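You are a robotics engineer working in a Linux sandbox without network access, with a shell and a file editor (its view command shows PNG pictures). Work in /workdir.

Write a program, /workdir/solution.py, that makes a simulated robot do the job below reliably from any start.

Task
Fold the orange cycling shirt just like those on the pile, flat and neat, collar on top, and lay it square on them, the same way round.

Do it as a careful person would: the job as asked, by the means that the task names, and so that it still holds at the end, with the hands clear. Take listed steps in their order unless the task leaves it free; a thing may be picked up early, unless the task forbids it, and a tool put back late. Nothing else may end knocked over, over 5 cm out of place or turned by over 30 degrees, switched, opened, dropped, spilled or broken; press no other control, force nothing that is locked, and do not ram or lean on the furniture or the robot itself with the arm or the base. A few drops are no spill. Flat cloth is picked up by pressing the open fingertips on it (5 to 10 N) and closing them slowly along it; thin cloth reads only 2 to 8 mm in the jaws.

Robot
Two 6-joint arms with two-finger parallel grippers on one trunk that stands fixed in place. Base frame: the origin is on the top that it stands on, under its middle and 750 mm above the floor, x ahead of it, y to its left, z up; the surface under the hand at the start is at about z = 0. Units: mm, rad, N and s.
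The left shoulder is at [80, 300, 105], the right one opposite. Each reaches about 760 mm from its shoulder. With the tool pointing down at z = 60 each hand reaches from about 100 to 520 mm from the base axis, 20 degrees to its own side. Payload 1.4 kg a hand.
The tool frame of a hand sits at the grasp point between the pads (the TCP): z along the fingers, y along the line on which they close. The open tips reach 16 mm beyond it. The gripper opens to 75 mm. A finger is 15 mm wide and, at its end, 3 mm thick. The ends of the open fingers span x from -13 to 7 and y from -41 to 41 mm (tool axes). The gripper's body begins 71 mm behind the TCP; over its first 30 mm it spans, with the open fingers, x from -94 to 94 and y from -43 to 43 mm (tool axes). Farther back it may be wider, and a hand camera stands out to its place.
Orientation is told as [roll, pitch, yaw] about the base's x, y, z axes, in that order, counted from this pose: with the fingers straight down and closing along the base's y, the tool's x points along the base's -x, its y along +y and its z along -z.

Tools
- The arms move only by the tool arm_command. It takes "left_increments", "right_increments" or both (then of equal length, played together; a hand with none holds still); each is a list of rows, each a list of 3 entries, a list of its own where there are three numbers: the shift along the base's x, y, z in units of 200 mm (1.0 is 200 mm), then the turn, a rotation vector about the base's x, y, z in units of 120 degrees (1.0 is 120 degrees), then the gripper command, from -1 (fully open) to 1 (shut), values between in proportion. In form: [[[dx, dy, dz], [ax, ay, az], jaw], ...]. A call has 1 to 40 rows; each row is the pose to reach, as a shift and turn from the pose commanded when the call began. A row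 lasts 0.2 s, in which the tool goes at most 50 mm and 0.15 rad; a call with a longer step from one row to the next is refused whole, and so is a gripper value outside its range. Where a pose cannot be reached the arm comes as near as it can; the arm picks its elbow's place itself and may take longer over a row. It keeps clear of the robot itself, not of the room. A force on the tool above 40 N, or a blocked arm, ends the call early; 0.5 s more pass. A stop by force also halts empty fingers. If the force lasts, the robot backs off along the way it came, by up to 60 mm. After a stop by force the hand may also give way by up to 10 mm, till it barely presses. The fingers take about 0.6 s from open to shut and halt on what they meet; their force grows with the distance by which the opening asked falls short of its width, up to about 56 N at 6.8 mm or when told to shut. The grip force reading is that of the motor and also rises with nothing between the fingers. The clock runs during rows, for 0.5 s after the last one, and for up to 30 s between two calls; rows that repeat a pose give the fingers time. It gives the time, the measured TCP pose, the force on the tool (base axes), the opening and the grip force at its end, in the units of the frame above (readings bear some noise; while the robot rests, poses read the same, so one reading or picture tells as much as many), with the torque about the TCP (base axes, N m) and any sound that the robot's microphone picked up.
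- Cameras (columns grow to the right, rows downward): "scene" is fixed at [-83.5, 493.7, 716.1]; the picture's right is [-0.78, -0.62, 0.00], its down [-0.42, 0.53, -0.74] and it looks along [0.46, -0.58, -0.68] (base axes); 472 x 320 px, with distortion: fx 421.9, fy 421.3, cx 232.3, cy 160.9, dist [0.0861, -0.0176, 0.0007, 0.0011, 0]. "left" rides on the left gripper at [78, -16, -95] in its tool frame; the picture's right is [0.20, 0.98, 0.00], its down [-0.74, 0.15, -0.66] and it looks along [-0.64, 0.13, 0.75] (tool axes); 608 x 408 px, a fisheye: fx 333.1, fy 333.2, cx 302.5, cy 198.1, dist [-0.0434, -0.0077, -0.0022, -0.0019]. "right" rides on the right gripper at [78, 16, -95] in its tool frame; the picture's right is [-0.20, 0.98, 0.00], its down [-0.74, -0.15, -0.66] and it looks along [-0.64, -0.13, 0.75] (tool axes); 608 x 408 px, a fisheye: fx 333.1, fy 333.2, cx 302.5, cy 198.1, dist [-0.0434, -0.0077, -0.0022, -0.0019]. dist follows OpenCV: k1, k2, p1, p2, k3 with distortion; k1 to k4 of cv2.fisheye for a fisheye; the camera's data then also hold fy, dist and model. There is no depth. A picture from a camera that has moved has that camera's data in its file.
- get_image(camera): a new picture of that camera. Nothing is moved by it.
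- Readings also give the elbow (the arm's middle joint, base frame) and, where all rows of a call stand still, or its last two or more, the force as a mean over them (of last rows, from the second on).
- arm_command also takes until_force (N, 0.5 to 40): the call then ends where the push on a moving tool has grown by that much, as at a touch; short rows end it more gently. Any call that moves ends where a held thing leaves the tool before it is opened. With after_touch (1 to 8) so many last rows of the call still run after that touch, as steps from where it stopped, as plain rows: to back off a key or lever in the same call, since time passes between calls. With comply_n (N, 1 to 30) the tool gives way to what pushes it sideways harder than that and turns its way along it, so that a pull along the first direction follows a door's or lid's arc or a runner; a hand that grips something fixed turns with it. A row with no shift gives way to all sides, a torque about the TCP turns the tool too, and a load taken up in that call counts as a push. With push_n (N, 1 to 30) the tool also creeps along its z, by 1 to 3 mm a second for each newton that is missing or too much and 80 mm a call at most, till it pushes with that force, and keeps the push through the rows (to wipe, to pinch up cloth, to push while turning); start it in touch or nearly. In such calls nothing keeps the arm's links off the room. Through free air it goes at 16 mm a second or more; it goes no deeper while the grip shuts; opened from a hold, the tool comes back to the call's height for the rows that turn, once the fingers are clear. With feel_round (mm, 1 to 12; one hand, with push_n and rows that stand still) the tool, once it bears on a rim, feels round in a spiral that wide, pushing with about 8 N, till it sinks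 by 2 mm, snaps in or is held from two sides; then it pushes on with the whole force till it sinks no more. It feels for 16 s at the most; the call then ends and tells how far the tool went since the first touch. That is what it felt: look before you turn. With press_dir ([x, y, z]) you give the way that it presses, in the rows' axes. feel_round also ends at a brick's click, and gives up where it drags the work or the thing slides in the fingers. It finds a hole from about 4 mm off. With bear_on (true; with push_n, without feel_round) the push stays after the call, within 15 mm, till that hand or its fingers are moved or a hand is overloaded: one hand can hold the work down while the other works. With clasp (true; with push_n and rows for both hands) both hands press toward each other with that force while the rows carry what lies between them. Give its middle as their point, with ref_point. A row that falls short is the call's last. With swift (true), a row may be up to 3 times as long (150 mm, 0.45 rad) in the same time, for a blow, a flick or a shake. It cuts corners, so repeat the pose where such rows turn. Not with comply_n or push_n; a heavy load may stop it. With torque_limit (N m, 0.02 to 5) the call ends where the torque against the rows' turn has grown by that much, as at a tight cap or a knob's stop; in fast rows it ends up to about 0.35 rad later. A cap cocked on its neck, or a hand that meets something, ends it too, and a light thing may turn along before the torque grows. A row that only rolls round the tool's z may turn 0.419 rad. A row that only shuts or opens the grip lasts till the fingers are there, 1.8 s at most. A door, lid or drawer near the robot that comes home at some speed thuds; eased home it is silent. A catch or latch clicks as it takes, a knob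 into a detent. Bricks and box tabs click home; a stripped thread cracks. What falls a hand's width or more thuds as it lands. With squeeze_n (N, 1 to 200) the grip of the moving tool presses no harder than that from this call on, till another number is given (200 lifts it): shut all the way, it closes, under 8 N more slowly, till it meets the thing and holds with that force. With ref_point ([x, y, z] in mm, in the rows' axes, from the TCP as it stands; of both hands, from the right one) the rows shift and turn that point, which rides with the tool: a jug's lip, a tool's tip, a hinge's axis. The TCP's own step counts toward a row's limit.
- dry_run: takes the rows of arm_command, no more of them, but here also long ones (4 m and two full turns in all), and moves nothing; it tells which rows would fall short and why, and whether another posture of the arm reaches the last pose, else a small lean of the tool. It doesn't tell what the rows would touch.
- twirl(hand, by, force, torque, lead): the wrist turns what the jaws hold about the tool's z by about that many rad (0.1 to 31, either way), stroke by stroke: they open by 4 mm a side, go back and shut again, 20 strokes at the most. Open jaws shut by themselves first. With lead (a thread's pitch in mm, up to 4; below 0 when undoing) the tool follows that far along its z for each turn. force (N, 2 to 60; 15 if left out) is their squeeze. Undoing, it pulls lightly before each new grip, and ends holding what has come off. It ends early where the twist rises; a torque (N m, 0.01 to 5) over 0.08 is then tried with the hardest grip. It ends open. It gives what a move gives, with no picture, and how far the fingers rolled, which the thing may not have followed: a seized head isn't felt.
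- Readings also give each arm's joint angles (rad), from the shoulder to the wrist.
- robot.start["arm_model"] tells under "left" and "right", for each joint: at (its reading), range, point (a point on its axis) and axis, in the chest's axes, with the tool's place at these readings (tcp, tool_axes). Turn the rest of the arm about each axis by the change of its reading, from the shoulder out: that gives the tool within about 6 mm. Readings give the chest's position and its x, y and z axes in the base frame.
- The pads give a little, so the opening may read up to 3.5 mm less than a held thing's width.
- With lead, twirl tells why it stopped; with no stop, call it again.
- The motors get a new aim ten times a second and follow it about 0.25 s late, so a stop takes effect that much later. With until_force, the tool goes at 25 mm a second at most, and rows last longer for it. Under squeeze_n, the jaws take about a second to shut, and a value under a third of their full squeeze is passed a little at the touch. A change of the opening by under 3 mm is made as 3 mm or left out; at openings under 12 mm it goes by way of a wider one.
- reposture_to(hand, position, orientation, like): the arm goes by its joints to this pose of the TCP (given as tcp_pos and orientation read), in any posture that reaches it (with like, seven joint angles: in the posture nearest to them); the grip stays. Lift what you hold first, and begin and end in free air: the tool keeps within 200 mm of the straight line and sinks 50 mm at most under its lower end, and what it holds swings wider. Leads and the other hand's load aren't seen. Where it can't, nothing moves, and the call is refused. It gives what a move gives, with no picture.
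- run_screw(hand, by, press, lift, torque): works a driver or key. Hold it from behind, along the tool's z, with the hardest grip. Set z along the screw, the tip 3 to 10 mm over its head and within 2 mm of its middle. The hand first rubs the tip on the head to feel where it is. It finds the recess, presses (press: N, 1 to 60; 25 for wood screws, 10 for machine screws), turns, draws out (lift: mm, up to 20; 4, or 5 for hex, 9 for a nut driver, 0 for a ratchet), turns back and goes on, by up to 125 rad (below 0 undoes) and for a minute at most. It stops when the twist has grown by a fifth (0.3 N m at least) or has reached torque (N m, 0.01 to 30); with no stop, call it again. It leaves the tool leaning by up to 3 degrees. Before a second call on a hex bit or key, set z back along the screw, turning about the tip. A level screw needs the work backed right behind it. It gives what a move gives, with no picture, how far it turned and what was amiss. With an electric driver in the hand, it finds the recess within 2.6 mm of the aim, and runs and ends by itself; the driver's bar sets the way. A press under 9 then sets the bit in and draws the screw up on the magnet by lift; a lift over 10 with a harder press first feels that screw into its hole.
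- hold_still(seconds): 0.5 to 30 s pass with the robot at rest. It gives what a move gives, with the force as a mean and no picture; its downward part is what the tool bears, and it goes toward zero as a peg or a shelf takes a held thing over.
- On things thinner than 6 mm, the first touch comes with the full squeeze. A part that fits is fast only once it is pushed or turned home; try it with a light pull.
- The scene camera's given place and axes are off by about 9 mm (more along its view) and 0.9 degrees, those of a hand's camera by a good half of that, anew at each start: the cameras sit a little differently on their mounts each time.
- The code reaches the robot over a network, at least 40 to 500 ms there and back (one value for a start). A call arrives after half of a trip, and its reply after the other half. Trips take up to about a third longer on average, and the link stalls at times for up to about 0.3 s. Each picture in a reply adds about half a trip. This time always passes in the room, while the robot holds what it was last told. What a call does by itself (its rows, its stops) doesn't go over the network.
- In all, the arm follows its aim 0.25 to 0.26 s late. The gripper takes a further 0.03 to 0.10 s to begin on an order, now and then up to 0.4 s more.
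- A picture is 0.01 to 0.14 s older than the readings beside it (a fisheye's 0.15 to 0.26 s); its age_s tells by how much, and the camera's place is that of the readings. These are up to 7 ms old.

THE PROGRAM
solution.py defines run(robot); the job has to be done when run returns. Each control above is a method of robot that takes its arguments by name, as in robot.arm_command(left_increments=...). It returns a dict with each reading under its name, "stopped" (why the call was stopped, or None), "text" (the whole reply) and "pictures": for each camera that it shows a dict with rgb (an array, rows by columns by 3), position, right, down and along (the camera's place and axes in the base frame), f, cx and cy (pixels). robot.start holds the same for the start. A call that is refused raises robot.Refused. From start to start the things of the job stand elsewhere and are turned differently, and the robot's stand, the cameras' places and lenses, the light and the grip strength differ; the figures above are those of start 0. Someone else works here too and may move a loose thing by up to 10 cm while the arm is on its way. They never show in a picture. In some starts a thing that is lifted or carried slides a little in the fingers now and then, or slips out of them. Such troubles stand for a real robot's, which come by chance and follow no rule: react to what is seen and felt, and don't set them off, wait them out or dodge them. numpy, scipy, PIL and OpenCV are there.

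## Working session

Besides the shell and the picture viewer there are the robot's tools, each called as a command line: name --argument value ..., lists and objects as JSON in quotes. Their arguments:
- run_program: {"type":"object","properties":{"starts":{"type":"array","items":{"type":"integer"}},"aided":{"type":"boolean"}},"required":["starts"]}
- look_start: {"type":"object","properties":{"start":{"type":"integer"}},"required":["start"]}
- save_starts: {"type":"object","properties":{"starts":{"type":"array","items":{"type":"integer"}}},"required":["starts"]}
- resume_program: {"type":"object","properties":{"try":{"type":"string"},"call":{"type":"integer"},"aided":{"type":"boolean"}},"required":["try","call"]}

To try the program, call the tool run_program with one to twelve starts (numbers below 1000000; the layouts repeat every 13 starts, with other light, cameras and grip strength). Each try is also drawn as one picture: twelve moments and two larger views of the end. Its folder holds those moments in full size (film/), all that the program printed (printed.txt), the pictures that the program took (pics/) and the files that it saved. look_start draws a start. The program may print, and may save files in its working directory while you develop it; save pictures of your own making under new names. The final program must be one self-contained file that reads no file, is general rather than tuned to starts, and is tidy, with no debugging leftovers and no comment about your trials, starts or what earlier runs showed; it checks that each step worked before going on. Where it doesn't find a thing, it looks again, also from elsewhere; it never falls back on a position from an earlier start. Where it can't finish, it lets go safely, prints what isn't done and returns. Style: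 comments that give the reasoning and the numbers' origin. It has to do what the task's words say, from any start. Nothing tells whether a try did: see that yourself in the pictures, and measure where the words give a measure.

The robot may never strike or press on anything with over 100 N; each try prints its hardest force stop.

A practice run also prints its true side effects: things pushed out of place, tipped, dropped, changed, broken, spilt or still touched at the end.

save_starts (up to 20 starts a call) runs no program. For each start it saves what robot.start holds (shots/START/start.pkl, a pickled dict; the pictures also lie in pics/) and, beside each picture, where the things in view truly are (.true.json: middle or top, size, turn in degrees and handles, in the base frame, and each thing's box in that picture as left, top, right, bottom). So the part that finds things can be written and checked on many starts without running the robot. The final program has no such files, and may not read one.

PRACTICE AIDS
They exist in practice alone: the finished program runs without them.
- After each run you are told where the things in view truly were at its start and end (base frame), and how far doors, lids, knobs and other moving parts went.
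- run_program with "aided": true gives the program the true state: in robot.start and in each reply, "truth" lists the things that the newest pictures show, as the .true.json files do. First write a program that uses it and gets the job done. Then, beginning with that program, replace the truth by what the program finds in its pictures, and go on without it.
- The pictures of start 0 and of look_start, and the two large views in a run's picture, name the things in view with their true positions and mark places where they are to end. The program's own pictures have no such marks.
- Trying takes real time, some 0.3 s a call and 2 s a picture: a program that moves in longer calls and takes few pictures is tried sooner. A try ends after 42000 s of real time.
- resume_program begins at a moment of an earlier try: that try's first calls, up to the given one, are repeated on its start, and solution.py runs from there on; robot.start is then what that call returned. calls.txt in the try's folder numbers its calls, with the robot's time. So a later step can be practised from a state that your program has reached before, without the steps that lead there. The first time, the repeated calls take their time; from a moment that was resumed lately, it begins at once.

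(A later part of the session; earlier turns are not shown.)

```bash
cd /workdir && wc -l src/*.py dev/*.py && cat src/a_base.py
```

```text
   378 src/a_base.py
   220 src/b_see.py
    75 src/c_pile.py
   634 src/d_job.py
    45 dev/cal.py
    34 dev/cal2.py
    37 dev/cal3.py
    13 dev/clr.py
    55 dev/clr2.py
    22 dev/clr3.py
    42 dev/clrfit.py
     7 dev/clrfit2.py
    22 dev/e1.py
    43 dev/e2.py
    37 dev/e3.py
   101 dev/e4.py
    50 dev/e5.py
    82 dev/fake.py
    80 dev/hooks.py
   233 dev/lib.py
    20 dev/map.py
    14 dev/map2.py
     7 dev/map3.py
    11 dev/mont.py
    10 dev/reach.py
    13 dev/search.py
    11 dev/show.py
     8 dev/summ.py
     7 dev/t.py
    17 dev/tcal.py
    23 dev/tpile.py
     4 dev/var.py
    27 dev/viz.py
    71 dev/x11.py
  2453 total
import itertools

import cv2
import numpy as np
from scipy.ndimage import map_coordinates
from scipy.optimize import least_squares
from scipy.spatial import cKDTree
from scipy.spatial.transform import Rotation

HANDS = ("left", "right")
DOWN = np.diag([-1.0, 1.0, -1.0])   # tool axes at orientation [0, 0, 0]
TIP = np.array([-3.0, 0.0, 16.0])   # middle of the fingertips in the tool frame
OPENING = 75.0


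class Trouble(Exception):
    """A step has failed in a way that the program cannot mend."""


def note(*words):
    pass


# ---------------------------------------------------------------- geometry

def unit(v):
    v = np.asarray(v, float)
    return v / (np.linalg.norm(v) + 1e-12)


def turn(vector):
    return Rotation.from_rotvec(vector).as_matrix()


def turn_vector(matrix):
    return Rotation.from_matrix(matrix).as_rotvec()


def bearing(v):
    return np.arctan2(v[1], v[0])


def toward(angle):
    return np.array([np.cos(angle), np.sin(angle)])


def wrap(angle):
    return (angle + np.pi) % (2 * np.pi) - np.pi


def at(xy, z):
    return np.array([xy[0], xy[1], z], float)


def normal(v):
    return np.array([-v[1], v[0]])


def limit(v, most):
    return v * min(1.0, most / (np.linalg.norm(v) + 1e-12))


class Frame:
    """A garment's own axes on the table: u from collar to hem, v to the left of that."""

    def __init__(self, origin, angle):
        self.origin, self.angle = np.array(origin, float), float(angle)
        self.axes = np.array([toward(angle), toward(angle + np.pi / 2)])

    def world(self, uv):
        return self.origin + np.asarray(uv, float) @ self.axes

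    def local(self, xy):
        return (np.asarray(xy, float) - self.origin) @ self.axes.T

    def moved(self, uv, by=0.0):
        return Frame(self.world(uv), self.angle + by)

    def seen(self, other):
        """The shift and turn that lead from this frame to the other."""
        return self.local(other.origin), wrap(other.angle - self.angle)

    def between(self, other, share, turned):
        return Frame(self.origin + (other.origin - self.origin) * share, self.angle + turned)


def edge_distance(points, polygon):
    """Distance of each point from an anticlockwise polygon, positive outside."""
    side = np.roll(polygon, -1, 0) - polygon
    d = points[:, None] - polygon
    t = np.clip((d * side).sum(-1) / (side * side).sum(-1), 0, 1)
    r = d - t[..., None] * side
    i = (r * r).sum(-1).argmin(1)
    r, side = r[np.arange(len(points)), i], side[i]
    return np.hypot(*r.T) * np.sign(r[:, 0] * side[:, 1] - r[:, 1] * side[:, 0])


def box(length, width):
    return np.array([(-1, -1), (1, -1), (1, 1), (-1, 1)]) * [length / 2, width / 2]


def along_line(corners, step=4.0):
    """Evenly spaced points on a line through the given corners."""
    corners = np.asarray(corners, float)
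    s = np.r_[0, np.cumsum(np.linalg.norm(np.diff(corners, axis=0), axis=1))]
    t = np.linspace(0, s[-1], max(2, int(s[-1] / step)))
    return np.c_[np.interp(t, s, corners[:, 0]), np.interp(t, s, corners[:, 1])]


# ---------------------------------------------------------------- the arms

def aim_at(xy, z, heading, lean=(0, 0)):
    """A goal for the fingertips: their place, the bearing along which they close and the way they point."""
    return at(xy, z), heading, unit(at(lean, -1))


class Arm:
    """One arm: its kinematics and the errors of its readings.

    Postures (q) are true joint angles, that is readings plus `offsets`; only `move`
    turns them into commands."""

    JOINTS = [0, 1, 3, 4, 5, 6]     # the third entry of the readings is no joint
    STIFFNESS = np.array([80, 80, 80, 10, 10, 10.0])    # N m per rad
    # Spheres that wrap the base, the upper arm, the forearm, the wrist and the hand, fitted to the
    # places where dry_run reports that one arm meets the other. The hand's are given in tool axes.
    HAND = np.array([(-75, 0, -108), (-42, 52, -102), (-42, -52, -102), (88, 24, -112), (42, 15, -110), (-15, 0, -50.0), TIP])
    RADII = np.array([57, 55, 55, 55, 55, 45, 45, 32, 46, 33, 33, 14, 11, 11, 9, 8, 15, 5])

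    def __init__(self, robot, hand):
        self.robot, self.hand, self.reading = robot, hand, robot.start
        self.side = 1 if hand == "left" else -1     # the arms are mirror images
        model = robot.start["arm_model"][hand]
        chest = np.array(robot.start["chest position"], float)
        self.q0 = np.array(model["at"])[self.JOINTS]
        self.points = np.array(model["point"])[self.JOINTS] + chest
        self.axes = np.array([unit(a) for a in np.array(model["axis"])[self.JOINTS]])
        self.cross = np.array([np.cross(np.eye(3), a) for a in self.axes])
        self.tcp0 = np.array(model["tcp"]) + chest
        self.tool0 = Rotation.from_matrix(np.array(model["tool_axes"]).T).as_matrix()
        self.base = self.points[0, :2]
        ranges = np.array(model["range"])[self.JOINTS]
        self.low, self.high = ranges[:, 0] + 0.08, ranges[:, 1] - 0.08
        self.low[2] = 0.75          # a nearly straight arm follows its aim badly
        if hand == "right":
            self.low[0] = -0.36     # a bicycle's handlebar overhangs the table beside this elbow
        self.offsets = np.zeros(6)
        self.mount = np.zeros(6)    # the camera's turn and shift on its mount, in tool axes
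        self.aim, self.opening = self.read_pose(), OPENING
        picture = robot.start["pictures"][hand]
        place, tool = self.aim
        self.lens = {k: v for k, v in picture.items() if k != "rgb"}
        self.camera = tool.T @ (picture["position"] - place)
        self.camera_axes = np.array([picture["right"], picture["down"], picture["along"]]) @ tool

    def read(self, what):
        return np.array(self.reading[f"{self.hand}_{what}"], float)

    def read_pose(self):
        return self.read("tcp_pos"), Rotation.from_euler("xyz", self.read("orientation")).as_matrix() @ DOWN

    def posture(self):
        return self.read("joint angles")[self.JOINTS] + self.offsets

    def reach(self, xy):
        return np.linalg.norm(np.asarray(xy) - self.base, axis=-1)

    def chain(self, q):
        """TCP, tool axes, and a point and the axis of each joint."""
        R, t, points, axes = np.eye(3), np.zeros(3), [], []
        for point, axis, K, d in zip(self.points, self.axes, self.cross, q - self.q0):
            points.append(R @ point + t)
            axes.append(R @ axis)
            step = np.eye(3) + np.sin(d) * K + (1 - np.cos(d)) * K @ K
            t, R = t + R @ (point - step @ point), R @ step
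        return R @ self.tcp0 + t, R @ self.tool0, np.array(points), np.array(axes)

    def tip(self, q=None):
        place, tool = self.chain(self.posture() if q is None else q)[:2]
        return place + tool @ TIP, tool

    def spheres(self, place, tool, points, axes):
        shoulder, elbow, forearm, wrist = points[1:5]
        ahead, outward = unit(forearm - elbow), self.side * axes[4]
        crank = elbow + 89 * np.cross(ahead, axes[2])
        return np.vstack([at(self.base, 40), np.linspace(shoulder, elbow, 4), crank, (crank + forearm) / 2 - 35 * ahead,
                          forearm - 70 * ahead, (2 * forearm + wrist) / 3, wrist + 31 * outward, wrist - 38 * outward,
                          place + self.HAND * [1, -self.side, 1] @ tool.T])

    def misfit(self, q, goal, level):
        """How badly a posture meets a goal, and the middles of the arm's spheres.

        The place counts most; the fingers point as asked where reach and room allow. `level`
        keeps both tips equally high, or as unequally as the goal has them, as a pinch needs."""
        place, tool, points, axes = self.chain(q)
        elbow, spheres = points[2], self.spheres(place, tool, points, axes)
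        camera, rails = place + tool @ self.camera, [place + tool @ [-3, y, -84] for y in (-85, 85)]
        # Clearances from the arm's base and the mast at which dry_run finds the body free, plus
        # 8 mm; and the camera and the gripper's rail stay 35 mm over what the fingertips touch.
        floor = min(goal[0][2], 60) + 35
        crowding = [115 - self.reach(camera[:2]), 52 - np.hypot(*camera[:2]), floor + 5 - camera[2]]
        crowding += [max(36 - np.hypot(*r[:2]), 75 - self.reach(r[:2]), floor - r[2]) for r in rails]
        # The elbow stays over the table, clear of the room behind it.
        crowding += [0.5 * max(0, abs(elbow[1]) - 260) - 30 - elbow[0]]
        slope = np.clip(goal[2][:2] @ toward(goal[1]), -0.2, 0.2)
        return np.r_[3 * (place + tool @ TIP - goal[0]), 40 * wrap(bearing(tool[:, 1]) - goal[1]), 20 * (tool[:, 2] - goal[2]),
                     (150 if level else 0) * (tool[2, 1] - slope), np.maximum(crowding, 0)], spheres

    def guess(self, goal):
        azimuth = bearing(goal[0][:2] - self.base)
        return np.r_[-self.side * azimuth, self.q0[1:5], -self.side * wrap(azimuth + np.pi / 2 - goal[1])]

    def pressed(self, q, newtons):
        """The aim that makes the soft joints press the fingertips straight down from posture q."""
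        _, _, points, axes = self.chain(q)
        torques = np.cross(axes, self.tip(q)[0] - points)[:, 2] * -newtons / 1000
        return q + torques / self.STIFFNESS

    def aimed_posture(self):
        q = self.posture() - self.offsets
        for _ in range(6):
            place, tool, points, axes = self.chain(q)
            J = np.vstack([np.cross(axes, place - points).T, 200 * axes.T])
            error = np.r_[self.aim[0] - place, 200 * turn_vector(self.aim[1] @ tool.T)]
            q = q + np.linalg.solve(J.T @ J + 10 * np.eye(6), J.T @ error)
        return q + self.offsets

    def row_count(self, a, b, step, swing):
        """How many rows lead from posture a to b, each of `step` mm and `swing` rad at most."""
        poses = [self.chain(a + (b - a) * f)[:2] for f in np.linspace(0, 1, 9)]
        return int(np.ceil(8 * max(max(np.linalg.norm(p[0] - o[0]) / step, np.linalg.norm(turn_vector(p[1] @ o[1].T)) / swing)
                                   for o, p in zip(poses, poses[1:]))))

    def travel(self, *postures, opening=None):
        """A quick move through free air. Such rows cut corners, so the last posture is repeated."""
        stopped = move({self: [*postures, postures[-1]]}, 125, opening, swift=True)
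        if stopped:
            raise Trouble(f"the {self.hand} arm was stopped on its way ({stopped})")

    def aside(self, q):
        """The posture swung 20 degrees away from the other arm, if it may go so far."""
        return np.r_[max(q[0] - 0.35, min(q[0], -0.2)), q[1:]]

    def park(self):
        """Drawn up and swung outward, out of the other arm's way and view."""
        q, now = np.array([max(-0.5, self.low[0] + 0.15), -0.1, 1.5, 1.3, np.pi / 2, 0.0]), self.posture()
        if np.abs(now - q).max() > 0.2:
            self.travel(*[self.aside(now)] * (now[0] > 0.5), q)

    def view_posture(self, points, side=0):
        """The high posture whose camera sees the points best. The wrist is rolled far over, to
        either `side`, since only then the camera looks down past the fingers."""
        free = free_field(self.hand, 14)
        best, now = None, self.posture()
        swings = np.arange(max(-1.0, self.low[0] + 0.1), 1.6, 0.06)
        c, s = np.cos(swings)[:, None], -self.side * np.sin(swings)[:, None]
        x, y = (points - self.base).T
        swung = np.stack([c * x + s * y + self.base[0], c * y - s * x + self.base[1], 0 * c * x], -1)
        for shoulder, elbow in ((-0.15, 0.95), (0.0, 0.9), (0.25, 0.78), (0.1, 1.1), (0.5, 0.78)):
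            for yaw, roll in ((0.55, 1.3), (0.35, 1.6), (0.3, 1.9), (0.1, 1.95), (-0.1, 1.95)):
                for way in (side,) if side else (1, -1):
                    q = np.array([0, shoulder, elbow, 1.43, np.pi / 2 - way * yaw, way * roll])
                    place, tool = self.chain(q)[:2]
                    eye = place + tool @ self.camera
                    seen = pick(free, project(self.lens, (swung - eye) @ tool @ self.camera_axes.T))
                    steep = (eye[2] / np.linalg.norm(swung - eye, axis=-1)).min(1)
                    score = 4 * seen.mean(1) + steep - 0.015 * abs(q[5] - now[5])
                    for hand_part in (eye, place + tool @ [44, 0, -165.0]):
                        dx, dy = hand_part[:2] - self.base
                        ahead = self.base[0] + c[:, 0] * dx - s[:, 0] * dy
                        score -= ahead < 170        # keeps the hand well ahead of the mast
                    if not best or score.max() > best[0]:
                        best = score.max(), np.r_[swings[score.argmax()], q[1:]]
        return best[1]

    def picture(self):
        return View(self.robot.get_image(camera=self.hand)["pictures"][self.hand], self)

    def look(self, points, side=0):
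        self.travel(self.view_posture(np.asarray(points, float), side), opening=0)
        return self.picture()


def gaps(left, right):
    return np.linalg.norm(left[:, None] - right, axis=-1) - Arm.RADII[:, None] - Arm.RADII


def solve(goals, near, level):
    """The postures, for one arm or both, that best meet their goals, and what is left of the misfit."""
    arms = list(goals)

    def misfit(x):
        errors, spheres = zip(*(arm.misfit(q, goals[arm], level) for arm, q in zip(arms, x.reshape(-1, 6))))
        if len(arms) == 2:
            # The spheres fit to 15 mm, and each arm may stray by nearly 10.
            errors += (np.maximum(32 - gaps(*spheres), 0).ravel(),)
        return np.concatenate(errors)

    low, high, first = (np.concatenate(x) for x in zip(*((arm.low, arm.high, near[arm]) for arm in arms)))
    fit = least_squares(misfit, np.clip(first, low + 1e-3, high - 1e-3), bounds=(low, high), ftol=1e-4, xtol=1e-4, max_nfev=40)
    return dict(zip(arms, fit.x.reshape(-1, 6))), np.sqrt(2 * fit.cost)


def shifted(postures, by, level=False):
    """The postures with the fingertips moved by so much (all alike, or a row for each arm) and the
    hands turned no more than they must."""
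    goals = {}
    for (arm, q), step in zip(postures.items(), np.broadcast_to(by, (len(postures), 3))):
        tip, tool = arm.tip(q)
        goals[arm] = tip + step, bearing(tool[:, 1]), tool[:, 2]
    return solve(goals, postures, level)[0]


def through(*steps):
    """The ways that lead through these postures."""
    return {arm: [step[arm] for step in steps] for arm in steps[0]}


def plan(ways, level=1):
    """Each arm's postures through its goals, the first `level` of them level, with the jaws
    whichever way round suits the whole way best. Also gives the worst misfit."""
    best = None
    for flips in itertools.product((0, np.pi), repeat=len(ways)):
        steps, worst = [], 0
        for i, step in enumerate(zip(*ways.values())):
            goals = {arm: (tip, heading + flip, pointing) for arm, flip, (tip, heading, pointing) in zip(ways, flips, step)}
            near = steps[-1] if steps else {arm: solve({arm: goal}, {arm: arm.guess(goal)}, True)[0][arm] for arm, goal in goals.items()}
            postures, cost = solve(goals, near, i < level)
            steps.append(postures)
            worst = max(worst, cost * (1.5 if i < level else 1))
            if best and worst > best[1]:
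                break
        else:
            best = through(*steps), worst
    return best


def move(ways, step, opening=None, touching=False, swift=False):
    """Leads one arm or both through their postures, in time with each other and in rows of `step` mm
    at most. `opening` may be a list, with one for each posture. Returns why the robot stopped, or None."""
    arms = list(ways)
    now = [arm.aimed_posture() for arm in arms]
    openings = np.broadcast_to(arms[0].opening if opening is None else opening, len(ways[arms[0]]))
    jaws, rows = arms[0].opening if np.ndim(opening) else openings[0], []
    for goals, wanted in zip(zip(*ways.values()), openings):
        n = max(1, *(arm.row_count(a, b, step, 0.39 if swift else 0.13) for arm, a, b in zip(arms, now, goals)))
        rows += [([a + (b - a) * i / n for a, b in zip(now, goals)], jaws + (wanted - jaws) * i / n) for i in range(1, n + 1)]
        now, jaws = goals, wanted
    for first in range(0, len(rows), 40):
        increments, aims = {arm.hand + "_increments": [] for arm in arms}, {}
        for postures, jaws in rows[first:first + 40]:
            for arm, q in zip(arms, postures):
                place, tool = aims[arm] = arm.chain(q - arm.offsets)[:2]
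                increments[arm.hand + "_increments"].append(
                    [((place - arm.aim[0]) / 200).tolist(), (turn_vector(tool @ arm.aim[1].T) / np.radians(120)).tolist(),
                     float(np.clip(1 - 2 * jaws / OPENING, -1, 1))])
        try:
            reading = arms[0].robot.arm_command(**increments, swift=swift)
        except arms[0].robot.Refused as refusal:
            return str(refusal)
        stopped = reading["stopped"]
        for arm, (place, tool) in aims.items():
            arm.reading, arm.opening = reading, jaws
            got, got_tool = arm.read_pose()
            note("moved", arm, rows, (place, tool), swift)
            if reading["stopped"]:
                arm.aim = got, got_tool
            elif touching:
                arm.aim = place, tool
            else:
                # Joint friction explains up to 15 mm. Beyond that the robot has held the arm
                # back, to keep it clear of itself, and has moved its aim.
                arm.aim = got + limit(place - got, 15.0), turn(limit(turn_vector(tool @ got_tool.T), 0.06)) @ got_tool
                if np.linalg.norm(place - got) > 40:
                    stopped = f"the {arm.hand} hand fell short"
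        if stopped:
            return stopped
    return None
```

```bash
cd /workdir && cat src/d_job.py
```

```text
# ---------------------------------------------------------------- handling cloth

P = dict(vh=80, wide=12, apex=0.7, push=10, half_apex=0.65, lay_back=15, lay_slope=0.85, hem_open=44, fold_open=44, fold_in=8,
         close_rows=12, u1=36, iron=16, drop=12, inset=26, hem_first=None, plough=0.45, hem_half=84, hem_dir=90, one_hand=False,
         tilt=0.13, plough_z=6)

RING = np.array([toward(a) for a in np.arange(0, 6.2, 0.5)])
ONE_PLY = 1.55      # mm; a doubled ply reads 1.3 in the jaws, the shirt's two plies 2.4 or more


def arc(start, end, headings, rise, z_end):
    """Goals that turn a flap over. Cloth does not stretch, so the tips must stay inside the half
    circle about the crease: they rise by the share `rise` of its radius."""
    radius = np.linalg.norm(end - start) / 2
    return [aim_at(start + (end - start) * f, 10 + (z_end - 10) * f + (rise * radius - 10) * np.sin(np.pi * f)**0.8,
                   headings[0] + (headings[1] - headings[0]) * f) for f in (0.12, 0.3, 0.5, 0.7, 0.88, 1.0)]


def mirror(point, a, b):
    d = unit(np.subtract(b, a))
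    return 2 * (a + d * ((np.asarray(point) - a) @ d)) - point


def part(ways, first, last=None):
    return {arm: postures[first:last] for arm, postures in ways.items()}


def step_of(ways, i):
    return {arm: way[i] for arm, way in ways.items()}


def pressing(postures, newtons):
    return {arm: arm.pressed(q, newtons) for arm, q in postures.items()}


def hover(grips, opening):
    """Brings the open fingertips 55 mm over their grips. Two hands swing in from the sides, the one
    that is over the work first."""
    over = shifted(grips, [0, 0, 55], True)
    high = shifted(over, [0, 0, 55])
    for i, arm in enumerate(sorted(grips, key=lambda arm: -arm.tip()[0][2])):
        arm.travel(*[arm.aside(high[arm])] * i, high[arm], opening=opening)
    if move(through(over), 40, opening):
        raise Trouble("a hand could not get down to the table")
    note("hover", *grips)


def set_down(grips):
    """Lowers the fingertips till they touch. Returns by how much each is higher than planned."""
    # Leaning, the 20 mm wide tips touch with a corner.
    depths = [[0, 0, 10 * abs(arm.tip(q)[1][2, 0]) - 4] for arm, q in grips.items()]
    move(through(shifted(grips, depths, True)), 16, touching=True)
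    return [[0, 0, arm.tip()[0][2] - arm.tip(q)[0][2]] for arm, q in grips.items()]


def pinch(grips, opening):
    """Presses the hovering fingertips on the cloth, closes them slowly and lifts a little.
    Tells whether each hand has both plies."""
    touch = shifted(grips, set_down(grips), True)
    if P['close_rows']:
        n = P['close_rows']
        rows = through(*(pressing(touch, P['push'] + 0.6 * (-1)**i) for i in range(n + 3)))
        move(rows, 16, [opening] * 2 + list(np.linspace(opening, 0, n + 1)[1:]) + [0], touching=True)
    else:
        move(through(*[pressing(touch, P['push'])] * 9), 16, [opening] + list(np.linspace(opening, 0, 8)), touching=True)
    note("shut", *grips)
    move(through(shifted(grips, [0, 0, 24], True)), 14, 0)
    note("pinched", *grips)
    return holding(grips, ONE_PLY)


def holding(arms, least=0.5):
    return all(arm.read("finger_gap") > least for arm in arms)


def aimed(arms):
    return {arm: arm.aimed_posture() for arm in arms}


def rise(arms):
    """Up to 120 mm at least, from where a quick move clears the pile; two hands also draw apart."""
    now = aimed(arms)
    tips = np.array([arm.tip(q)[0] for arm, q in now.items()])
    up = np.outer(np.maximum(45, 120 - tips[:, 2]), [0, 0, 1])
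    move(through(shifted(now, up / 2), shifted(now, up + (tips - tips.mean(0)) * [0.4, 0.4, 0])), 35)


def let_go(arms, forward=np.zeros(2), opening=30, iron=0):
    """Opens while moving on by `forward`, so that no finger rakes the flap back, and rises."""
    now, clear = aimed(arms), forward + iron * unit(forward)
    steps = [shifted(now, by) for by in (at(forward / 2, 0), at(forward, 0), at(clear, 0), at(clear, 14))]
    move(through(*steps), 15, [opening / 2] + [opening] * 3)
    rise(arms)


def carry(ways, step):
    """Moves held cloth along the ways. Where a hand loses it, the hands go back the way they came,
    which lays the cloth as it was, and let go. Tells whether they got through."""
    done = 0
    for _ in range(3):
        stopped = move(part(ways, done), step, 0)
        if not stopped and holding(ways):
            return True
        arm = next(iter(ways))
        done = max(1, int(np.argmin([np.linalg.norm(arm.tip(q)[0] - arm.tip()[0]) for q in ways[arm]])))
        note("stopped", stopped, done)
        if not holding(ways):
            break
    if any(holding([arm]) for arm in ways):
        move({arm: way[done::-1] for arm, way in ways.items()}, step, 0)
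    let_go(ways)
    return False


def displacement(arm, expected, z):
    """How far the cloth's edges near a hovering hand lie from the expected ones, as its own camera
    sees them, or None if they are not there at all."""
    seen = arm.picture().edges_near(arm.tip()[0][:2], 120, z)[::3]
    if len(seen) < 12:
        note("inplace", arm.hand, len(seen))
        return None
    tree = cKDTree(expected)
    # The small second term keeps the shift along a straight edge, which cannot be seen, at zero.
    fit = least_squares(lambda d: np.r_[tree.query(seen - d + 100)[0], 0.3 * (d - 100)], [100.0, 100.0], loss="cauchy", f_scale=4, diff_step=0.01)
    note("inplace", arm.hand, len(seen), fit.x - 100, float(np.median(fit.fun[:-2])))
    return fit.x - 100 if np.median(fit.fun[:-2]) < 5 and np.linalg.norm(fit.x - 100) < 28 else None


def fit_box(points, frame):
    """The packet whose outline these points are, and which lies roughly along `frame`."""
    for _ in range(2):
        left, right = side_lines(frame.local(points))
        frame = frame.moved([0, (left[1] + right[1]) / 2], np.arctan((left[0] + right[0]) / 2))
    u = frame.local(points)[:, 0]
    near, far = np.percentile(u, [1, 92])
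    left, right = side_lines(frame.local(points) - [(near + far) / 2, 0])
    return Packet(frame.moved([(near + far) / 2, 0]), far - near, left[1] - right[1])


def placed(shape, origins, angles):
    """The shape's points for each of these origins and angles; a shape for each will do too."""
    c, s = np.cos(angles)[:, None], np.sin(angles)[:, None]
    return origins[:, None] + np.stack([c * shape[..., 0] - s * shape[..., 1], s * shape[..., 0] + c * shape[..., 1]], -1)


def candidates(xs, ys, degrees):
    x, y, a = (g.ravel() for g in np.meshgrid(xs, ys, np.radians(degrees)))
    return np.c_[x, y], a


def rim(length, width):
    corners = box(length, width)
    return along_line(np.vstack([corners, corners[:1]]), 45)


def pushed(pile, origins, angles, pushes, share=1.0, gap=0.0):
    """Where the pile and the fingertips are after a share of these pushes (bearing in the pile's frame,
    length, curvature). The fingers slip along its side, so it only goes ahead and in curves, like a cart."""
    way, far, bend = pushes.T
    by = share * far * bend
    chord = share * far * np.sinc(by / 2 / np.pi)
    origins = placed(np.c_[chord, 0 * chord][:, None], origins, angles + way + by / 2)[:, 0]
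    # Friction resists a curve with the force times 6000 mm^2 (between the values for a slab that bears
    # evenly and at its corners) times the curvature; the fingertips stand that far off the middle.
    depth = np.where(np.abs(np.cos(way)) > 0.5, pile.length, pile.width) / 2 + 10 + gap
    return origins, angles + by, placed(np.c_[-depth, -6000 * bend][:, None], origins, angles + way + by)[:, 0]


class Job:
    def __init__(self, robot):
        self.robot = robot
        self.arms = [Arm(robot, hand) for hand in HANDS]
        self.last = self.frame = self.shirt = self.pile = self.table = self.outline = self.packet = None
        self.doubted = False

    # ------------------------------------------------------------ choosing arms

    def alone(self, arm):
        for other in self.arms:
            if other is not arm:
                other.park()
        self.last = arm
        return arm

    def one_hand(self, ways, level=1):
        """The postures of the arm that goes one of these ways with least strain."""
        plans = [plan({arm: way}, level) for arm in self.arms for way in ways
                 if max(arm.reach(goal[0][:2]) for goal in way) < 700]
        postures, cost = min(plans, key=lambda p: p[1] - 3 * (self.last in p[0]), default=(None, np.inf))
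        if cost > 60:
            raise Trouble("the cloth is out of reach")
        note("plan", postures, cost)
        self.alone(*postures)
        return postures

    def two_hands(self, ways):
        """Both arms' postures for two ways side by side."""
        postures, cost = plan(dict(zip(self.arms, sorted(ways, key=lambda way: -way[0][0][1]))))
        note("plan", postures, cost)
        if cost > 75:
            raise Trouble("the cloth is out of the two hands' reach")
        return postures

    def strain(self, grips):
        """How far the worst of the grips, left and right hand's in turn, lies from the middle of
        the arms' reach, which is easy from 220 to 580 mm."""
        return np.maximum(*(np.abs(arm.reach(grips[..., i::2, :]) - 400).max(-1) for i, arm in enumerate(self.arms)))

    # ------------------------------------------------------------ looking

    def look(self, region, side=0):
        arm = min(self.arms, key=lambda arm: arm.reach(region.mean(0)) - 120 * (arm is self.last))
        return self.alone(arm).look(region, side)

    def survey(self):
        views = [View(self.robot.start["pictures"][arm.hand], arm) for arm in self.arms]
        seen = np.vstack([view.shirt_outline(2.5) for view in views])
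        middle = np.clip(np.median(seen, axis=0), [330, -260], [430, 260]) if len(seen) else np.array([350.0, 0])
        views.append(self.look(middle + 250 * RING))
        near = self.last
        frame, misfit = find_flat_shirt(views[-1].shirt_outline(2.5))
        outline = frame.world(along_line(Shirt().outline, 60))
        for arm in sorted(self.arms, key=lambda a: a is not near):
            self.alone(arm)
            if arm is not near:
                views.append(arm.look(outline))
            first = np.sign(arm.posture()[5])
            # One view from low down, with the wrist as it is when it pinches.
            middle = frame.world([200, 0]) - arm.base
            out = np.clip((np.linalg.norm(middle) - 420) / 400, 0, 0.6)
            arm.travel(np.array([-arm.side * bearing(middle), 0.1 + out, 1.5 - out, 1.43, np.pi / 2, 0]))
            views.append(arm.picture())
            views.append(arm.look(outline, -first))
        self.frame, self.shirt, misfit = calibrate(views, frame)
        note("calibrated", self, misfit)
        self.find_pile(views)
        self.table = Table(views, self.pile)
        note("table", self)

    def find_pile(self, views):
        """Looks where the views hint at a pile, then all over the table, and adds its views to them."""
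        places, tried = [(300, y) for y in (0, 250, -250, 480, -480)] + [(500, y) for y in (200, -200)], []
        for _ in range(10):
            hints = [np.median(view.on_plane(rays, 30), axis=0) for view in views[::-1] if view.shut
                     for rays, _ in pile_edges(view) if len(rays) > 100]
            fresh = [np.array(p, float) for p in hints + places if p[0] > 120 and min(arm.reach(p) for arm in self.arms) < 560
                     and all(np.linalg.norm(p - old) > 60 for old in tried)]
            if not fresh:
                break
            tried.append(fresh[0])
            views.append(self.look(fresh[0] + 190 * RING))
            rays = pile_edge(views[-1], 30)
            if rays is not None:
                middle = fit_packet(views[-1].on_plane(rays, 30))[0].origin
                views.append(self.last.look(middle + 170 * RING, -np.sign(self.last.posture()[5])))
                other = pile_edge(views[-1], 30)
                if other is not None:
                    # Two views give the height only to 12 mm or so, but a shirt adds 21 mm to it.
                    height = 21.0 * np.clip(np.round(pile_height(views[-2:], (rays, other)) / 21), 2, 5)
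                    height = 42.0
                    self.pile = Packet(*fit_packet(views[-1].on_plane(other, height - 10))[:3], height)
                    note("pile", self)
                    return
        raise Trouble("the pile of folded shirts was not found")

    def watch_pile(self):
        for radius in (170, 280):
            view = self.look(self.pile.frame.origin + radius * RING)
            rays = pile_edge(view, self.pile.height - 10)
            if rays is not None:
                self.pile.frame = fit_packet(view.on_plane(rays, self.pile.height - 10))[0]
                note("pile", self)
                return
        raise Trouble("the pile is no longer to be seen")

    def watch(self, folded=()):
        """Looks at the shirt from above, brings its frame up to date and returns its outline in it.
        The marks are the edges that folding leaves in place: collar, mid-hem and any unfolded side."""
        shirt, wide = self.shirt, 150 if len(folded) == 2 else 260
        view = self.look(self.frame.world([(u, v) for u in (-30, 120, 280, shirt.length + 20) for v in (-wide, 0, wide)]))
        self.outline = view.shirt_outline(4)
        marks = [along_line(np.vstack([shirt.half[3::-1], shirt.half[1:4] * [1, -1]]), 3),
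                 along_line([(shirt.length, -60), (shirt.length, 60)], 6)]
        marks += [along_line(shirt.half[4:] * [1, side], 25) for side in (1, -1) if side not in folded]
        self.frame, share = follow(self.frame, np.vstack(marks), self.outline)
        note("watch", self, view, share)
        return self.frame.local(self.outline)

    def watch_packet(self):
        packet = self.packet
        view = self.look(packet.frame.origin + 180 * RING)
        self.outline = view.shirt_outline(packet.height + 9)
        self.packet = fit_box(self.outline, packet.frame)
        self.packet.height = packet.height
        note("packet", self, view)
        return self.packet.frame.local(self.outline)

    # ------------------------------------------------------------ folding

    def take(self, ways, opening, expected, z=4):
        """Pinches the cloth at the start of the ways, or else leaves it and says so. Each hand first
        makes up for what its camera and its readings show it to be off."""
        grips = step_of(ways, 0)
        hover(grips, opening)
        shifts = [displacement(arm, expected, z) for arm in grips]
        # Someone may have moved the cloth. If a fresh look has just confirmed its place, that counts.
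        self.doubted = any(shift is None for shift in shifts) and not self.doubted
        if self.doubted:
            rise(ways)
            return False
        shifts = [(0 if shift is None else shift) + limit((arm.tip(q)[0] - arm.tip()[0])[:2], 10)
< truncated lines 314-356 >
...ength
        stations = [(170, chest + 28), (220, chest + 8), (290, (chest + P['hem_half']) / 2 + 3), (length - 60, P['hem_half']), (length + 30, P['hem_half'] - 4)]
        ways = self.one_hand([[aim_at(f.world([u, side * v]), P['plough_z'], f.angle + np.pi / 2, [0.3, side * P['plough']] @ f.axes)
                               for u, v in stations]], 0)
        (arm, way), = ways.items()
        high = shifted({arm: way[0]}, [0, 0, 100])
        arm.travel(high[arm], opening=0)
        move(through(shifted({arm: way[0]}, [0, 0, 30])), 40)
        move(ways, 16, touching=True)
        note("laid", arm)
        rise(ways)

    def sticking_out(self, outline, side):
        """How far the flap on this side stands out of the strip, which should be as wide as the pile."""
        far = (side * outline[outline[:, 0] > 250, 1]).max() - self.pile.width / 2
        note("edge", side, float(far))
        return far

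    def slide(self, start, goal, z, swings=(0,)):
        """Slides the cloth under the frame `start` to `goal` with two fingertips pressed on it."""
        shares, ways = np.linspace(0, 1, 7), []
        for swing in wrap(goal.angle - start.angle) + np.array(swings):
            frames = [start.between(goal, min(1, (1.5 if abs(swing) > 2 else 1) * s), swing * s) for s in shares]
            if abs(swing) < 3.9:
                for first in (0, np.pi / 4, np.pi / 2, -np.pi / 4) if len(swings) > 1 else (0,):
                    ways.append([aim_at(f.origin, z, f.angle + first) for f in frames])
        ways = self.one_hand(ways, 9)
        (arm, way), = ways.items()
        hover({arm: way[0]}, 74)
        higher = set_down({arm: way[0]})
        steps = [shifted({arm: q}, higher, True) for q in way]
        move(through(*(pressing(step, P['push']) for step in steps[:1] + steps)), 16, touching=True)
        note("laid", arm)
        # The soft wrist trails its aim; making up for that at the end brings the load to its goal.
        tip, tool = arm.tip()
        wanted, wanted_tool = arm.tip(steps[-1][arm])
        heading = 2 * bearing(wanted_tool[:, 1]) - bearing(tool[:, 1])
        beyond = solve({arm: (wanted + at(limit((wanted - tip)[:2], 25), 0), heading, wanted_tool[:, 2])}, steps[-1], True)[0]
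        move(through(pressing(beyond, P['push'])), 10, touching=True)
        here = {arm: arm.posture()}
        move(through(pressing(here, P['push'] / 2), shifted(here, [0, 0, 25])), 20)
        rise(ways)

    def bring_in_reach(self):
        """Slides the strip, if need be, to the nearest free place where both hands reach both its ends."""
        half, middle = self.shirt.length / 2, self.frame.moved([self.shirt.length / 2, 0])
        grips = np.array([(half - 15, 70), (half - 15, -70), (36 - half, 64), (36 - half, -64)])
        if P['one_hand'] or self.strain(middle.world(grips)) < P.get('bear', 277):
            return False
        origins, angles = candidates(np.arange(280, 480, 10), np.arange(-300, 301, 10), np.arange(-55, 56, 5))
        points = placed(rim(2 * half + 30, 200), origins, angles)
        free = self.table.margin(points).min(1) > 10
        free[free] = edge_distance(points[free].reshape(-1, 2), self.pile.corners()).reshape(free.sum(), -1).min(1) > 40
        strain = self.strain(placed(grips, origins, angles))
        cost = np.maximum(strain, 235) + 0.25 * np.linalg.norm(origins - middle.origin, axis=1) + 100 * np.abs(wrap(angles - middle.angle))
        if not free.any():
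            raise Trouble("there is no room to fold the shirt")
        best = np.argmin(np.where(free, cost, np.inf))
        goal = Frame(origins[best], angles[best])
        note("goal", goal.origin, float(np.degrees(goal.angle)), float(strain[best]))
        self.slide(middle, goal, 4)
        self.frame = goal.moved([-half, 0])
        return True

    def fold_in_half(self, outline):
        f, length = self.frame, self.shirt.length
        chest = side_lines(outline[outline[:, 0] < 260])
        hem = outline[outline[:, 0] > length - 90]
        corners = [hem[np.argmax(hem @ [1, side])] for side in (1, -1)]
        across = unit(corners[0] - corners[1])
        back = normal(across)
        last = hem[(hem - corners[0]) @ back < 35]
        edges = [(last @ (side * across)).max() for side in (1, -1)]
        half = min(sum(edges) / 2 - 19, 70)
        middle = np.polyval(np.mean(chest, axis=0), P['u1'])
        note("strip", *chest, *corners, half)
        ways = []
        for arm, side, corner, edge in zip(self.arms, (1, -1), corners, edges):
            corner = corner + side * across * (edge - corner @ (side * across))
            held = f.world(corner + 15 * back - side * across * 15)
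            # Far out the tool has to lean outward, and the tips are level only if they close across that.
            heading = f.angle + bearing(across) + side * np.radians(P['hem_dir'] - 90)
            if arm.reach(held) > 530:
                heading = bearing(held - arm.base) + np.pi / 2
            way = arc(held, f.world([P['u1'], middle + side * half]), [heading] * 2, P['half_apex'], 26)
            ways.append([aim_at(held, 2, heading)] + way)
        opening = P['hem_open']
        if P['one_hand']:
            held, heading, opening = f.world(np.mean(corners, axis=0) + 18 * back), f.angle + bearing(across), P['one_hand']
            ways = self.one_hand([[aim_at(held, 2, heading)] + arc(held, f.world([P['u1'], middle]), [heading, f.angle + np.pi / 2], P['half_apex'], 26)])
        else:
            ways = self.two_hands(ways)
        if not (self.take(ways, opening, self.outline) and carry(part(ways, 1), 24)):
            return False
        note("laid", *ways)
        let_go(ways, -10 * f.axes[0], 24)
        self.packet = Packet(f.moved([100, middle]), 0, 0)
        return True

    # ------------------------------------------------------------ stacking

    def lay_strain(self, origins, angles):
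        """`strain` over the pile, from where the shirt begins to touch it to where the hands let go."""
        half = self.pile.length / 2
        return self.strain(placed(np.array([(u, v) for u in (half - 14, -half - 20) for v in (62, -62)]), origins, angles))

    def push_pile(self, cost):
        """Pushes the pile by its lowest shirt's edge: the first of the best one or two pushes toward
        a place that `cost` finds good."""
        pile, f = self.pile, self.pile.frame
        kinds = np.array(list(itertools.product(np.arange(4) * np.pi / 2, np.arange(20, 340, 20), np.arange(-4, 4.1, 1) / 1000)))

        def outcomes(origins, angles, pushes):
            fine = np.ones(len(pushes), bool)
            for share, gap in ((0, 30), (0.5, 0), (1, 0)):
                ends, turns, tips = pushed(pile, origins, angles, pushes, share, gap)
                fine &= np.abs(np.min([arm.reach(tips) for arm in self.arms], axis=0) - 375) < 165
                fine &= self.table.margin(placed(box(pile.length, pile.width), ends, turns)).min(1) > 10 * (share > 0) - 10
                if not self.packet.height:
                    for points, room in ((ends, pile.width / 2 + 30), (tips, 70)):
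                        fine &= np.linalg.norm(points - self.packet.frame.origin, axis=1) > room + self.packet.length / 2
            return ends, turns, np.where(fine, 0.05 * pushes[:, 1] + 1500 * np.abs(pushes[:, 2]), np.inf)

        ends, turns, effort = outcomes(f.origin[None], np.full(len(kinds), f.angle), kinds)
        total = effort + cost(ends, turns)
        for i in np.flatnonzero(np.isfinite(effort)):
            then = outcomes(ends[i][None], np.full(len(kinds), turns[i]), kinds)
            total[i] = min(total[i], effort[i] + 20 + (then[2] + cost(*then[:2])).min())
        best = np.argmin(total)
        if not total[best] < cost(f.origin[None], np.array([f.angle]))[0]:
            return False
        way = []
        for share, gap in [(0, 30)] + [(s, 0) for s in np.linspace(0, 1, 6)]:
            _, (angle,), (tip,) = pushed(pile, f.origin[None], np.array([f.angle]), kinds[[best]], share, gap)
            ahead = toward(angle + kinds[best, 0])
            way.append(aim_at(tip, 8, bearing(ahead) + np.pi / 2, 0.4 * ahead))
        note("goal", kinds[best] * [2 / np.pi, 1, 1000], ends[best], float(np.degrees(wrap(turns[best]))), float(total[best]))
        ways = self.one_hand([way], 7)
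        hover(shifted(step_of(ways, 0), [0, 0, 20]), 74)
        move(ways, 14, touching=True)
        move(through(shifted(step_of(ways, -1), at(-25 * ahead, 0))), 20)
        rise(ways)
        pile.frame = Frame(ends[best], turns[best])
        return True

    def draw_pile_near(self):
        """Brings the pile within both hands' reach, if it is not."""
        for _ in range(4):
            f = self.pile.frame
            if self.lay_strain(f.origin[None], np.array([f.angle]))[0] < 235:
                return
            if not self.push_pile(lambda origins, angles: 2 * np.maximum(self.lay_strain(origins, angles) - 210, 0)):
                return
            self.watch_pile()

    def put_pile_back(self, home):
        """Pushes the pile home, following it by the shirt on top."""
        def away(origins, angles):
            return np.linalg.norm(origins - home.origin, axis=1) + 90 * np.abs(wrap(angles - home.angle))

        under = self.packet.frame.seen(self.pile.frame)
        for _ in range(4):
            f = self.pile.frame
            if away(f.origin[None], np.array([f.angle]))[0] < 28 or not self.push_pile(away):
                return
            self.packet.frame = self.pile.frame
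            self.watch_packet()
            self.pile.frame = self.packet.frame.moved(*under)
            note("final", self, self.last.picture())

    def turn_round(self):
        """Turns the packet fold first to the robot, on a free place that both hands reach."""
        packet = self.packet
        radius = np.hypot(packet.length, packet.width) / 2
        origins, angles = candidates(np.arange(300, 420, 10), np.arange(-260, 261, 10), np.arange(-30, 31, 5))
        free = (self.table.margin(origins) > radius) & (edge_distance(origins, self.pile.corners()) > radius + 15)
        if not free.any():
            raise Trouble("there is no room to turn the folded shirt")
        strain = self.strain(placed(np.array([(-packet.length / 2, 65), (-packet.length / 2, -65)]), origins, angles))
        cost = strain + 0.3 * np.linalg.norm(origins - packet.frame.origin, axis=1) + 100 * np.abs(wrap(angles - self.pile.frame.angle))
        best = np.argmin(np.where(free, cost, np.inf))
        goal = Frame(origins[best], angles[best] + np.pi)
        note("goal", goal.origin, float(np.degrees(goal.angle)), float(strain[best]))
        self.slide(packet.frame, goal, 6, (0, 2 * np.pi, -2 * np.pi))
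        packet.frame = goal

    def lay(self, outline):
        """Lifts the packet by the corners of its fold and lays it on the pile, collar up."""
        packet, goal, height = self.packet, self.pile.frame, self.pile.height
        near_fold = outline[outline[:, 0] > packet.length / 2 - 50, 1]
        f = packet.frame.moved([0, (near_fold.max() + near_fold.min()) / 2])
        outline = f.local(self.outline)
        half, hang = max(np.ptp(near_fold) / 2 - P['inset'], 58), packet.length - 10
        facing = np.sign(np.cos(f.angle - goal.angle))
        swing = wrap(goal.angle - f.angle + (facing < 0) * np.pi)
        end, top = self.pile.length / 2 - 18, height + hang + 18
        first = goal.moved([end - hang - P['lay_back'], 0])
        ways = []
        for side in (1, -1):
            fold = outline[(np.abs(outline[:, 1] - side * half) < 10) & (outline[:, 0] > 0), 0].max()
            held = f.moved([fold - P['fold_in'], 0])
            heading, inward = f.angle, -0.25 * side
            way = [aim_at(held.world([0, side * half]), packet.height + 2, heading, [-P['tilt'], inward] @ f.axes)]
            way += [aim_at(held.world([-0.2 * hang * s * s, side * half]), packet.height + 20 + (top - packet.height - 20) * s, heading, inward * f.axes[1])
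                    for s in (0.15, 0.45, 0.75, 1)]
            for s in (0.33, 0.67, 1):
                between = held.moved([-0.2 * hang, 0]).between(first, s, swing * s)
                way.append(aim_at(between.world([0, side * half]), top, heading + swing * s, inward * between.axes[1]))
            for s in (0.15, 0.35, 0.55, 0.75, 0.9, 1):
                z = height + P['drop'] + hang * (P['lay_slope'] * (1 - s) + (1 - P['lay_slope']) * np.sqrt(1 - s * s))
                way.append(aim_at(goal.world([end - (hang + P['lay_back']) * (1 - s), facing * side * half]), z, heading + swing,
                                  facing * inward * goal.axes[1]))
            ways.append(way)
        ways = self.two_hands(ways)
        if not self.take(ways, P['fold_open'], self.outline, packet.height + 9):
            return False
        for span, step in (((1, 5), 24), ((5, 8), 20), ((8, 11), 16), ((11, None), 15)):
            if not carry(part(ways, *span), step):
                return False
            note("apex", *ways)
        let_go(ways, 16 * goal.axes[0], 34, P['iron'])
        self.packet = Packet(goal, packet.length, packet.width, height)
        return True

    def run(self):
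        self.survey()
        folded = []
        for side in (1, -1):
            for attempt in range(4 * bool(P['hem_first'])):
                self.watch(folded)
                if self.fold_hem(side, attempt):
                    break
            for attempt in range(4):
                self.watch(folded)
                if self.fold_sleeve(side, attempt):
                    break
            else:
                raise Trouble("a sleeve could not be pinched")
            folded.append(side)
            if P['plough']:
                self.watch(folded)
                self.plough(side)
        outline = self.watch(folded)
        for side in (1, -1):
            if self.sticking_out(outline, side) > 30:
                P['plough'] = 0.7
                self.plough(side)
                outline = self.watch(folded)
        if self.bring_in_reach():
            outline = self.watch(folded)
        for attempt in range(4):
            if self.fold_in_half(outline):
                break
            outline = self.watch(folded)
        else:
            raise Trouble("the hem could not be pinched")
        self.watch_packet()
        self.watch_pile()
        home = self.pile.frame
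        self.draw_pile_near()
        self.turn_round()
        for attempt in range(4):
            if self.lay(self.watch_packet()):
                break
        else:
            raise Trouble("the folded shirt could not be lifted")
        self.watch_packet()
        note("final", self, self.last.picture())
        self.put_pile_back(home)
        for arm in self.arms:
            arm.park()


def run(robot):
    job = Job(robot)
    try:
        job.run()
    except Trouble as trouble:
        print("Not done:", trouble)
```

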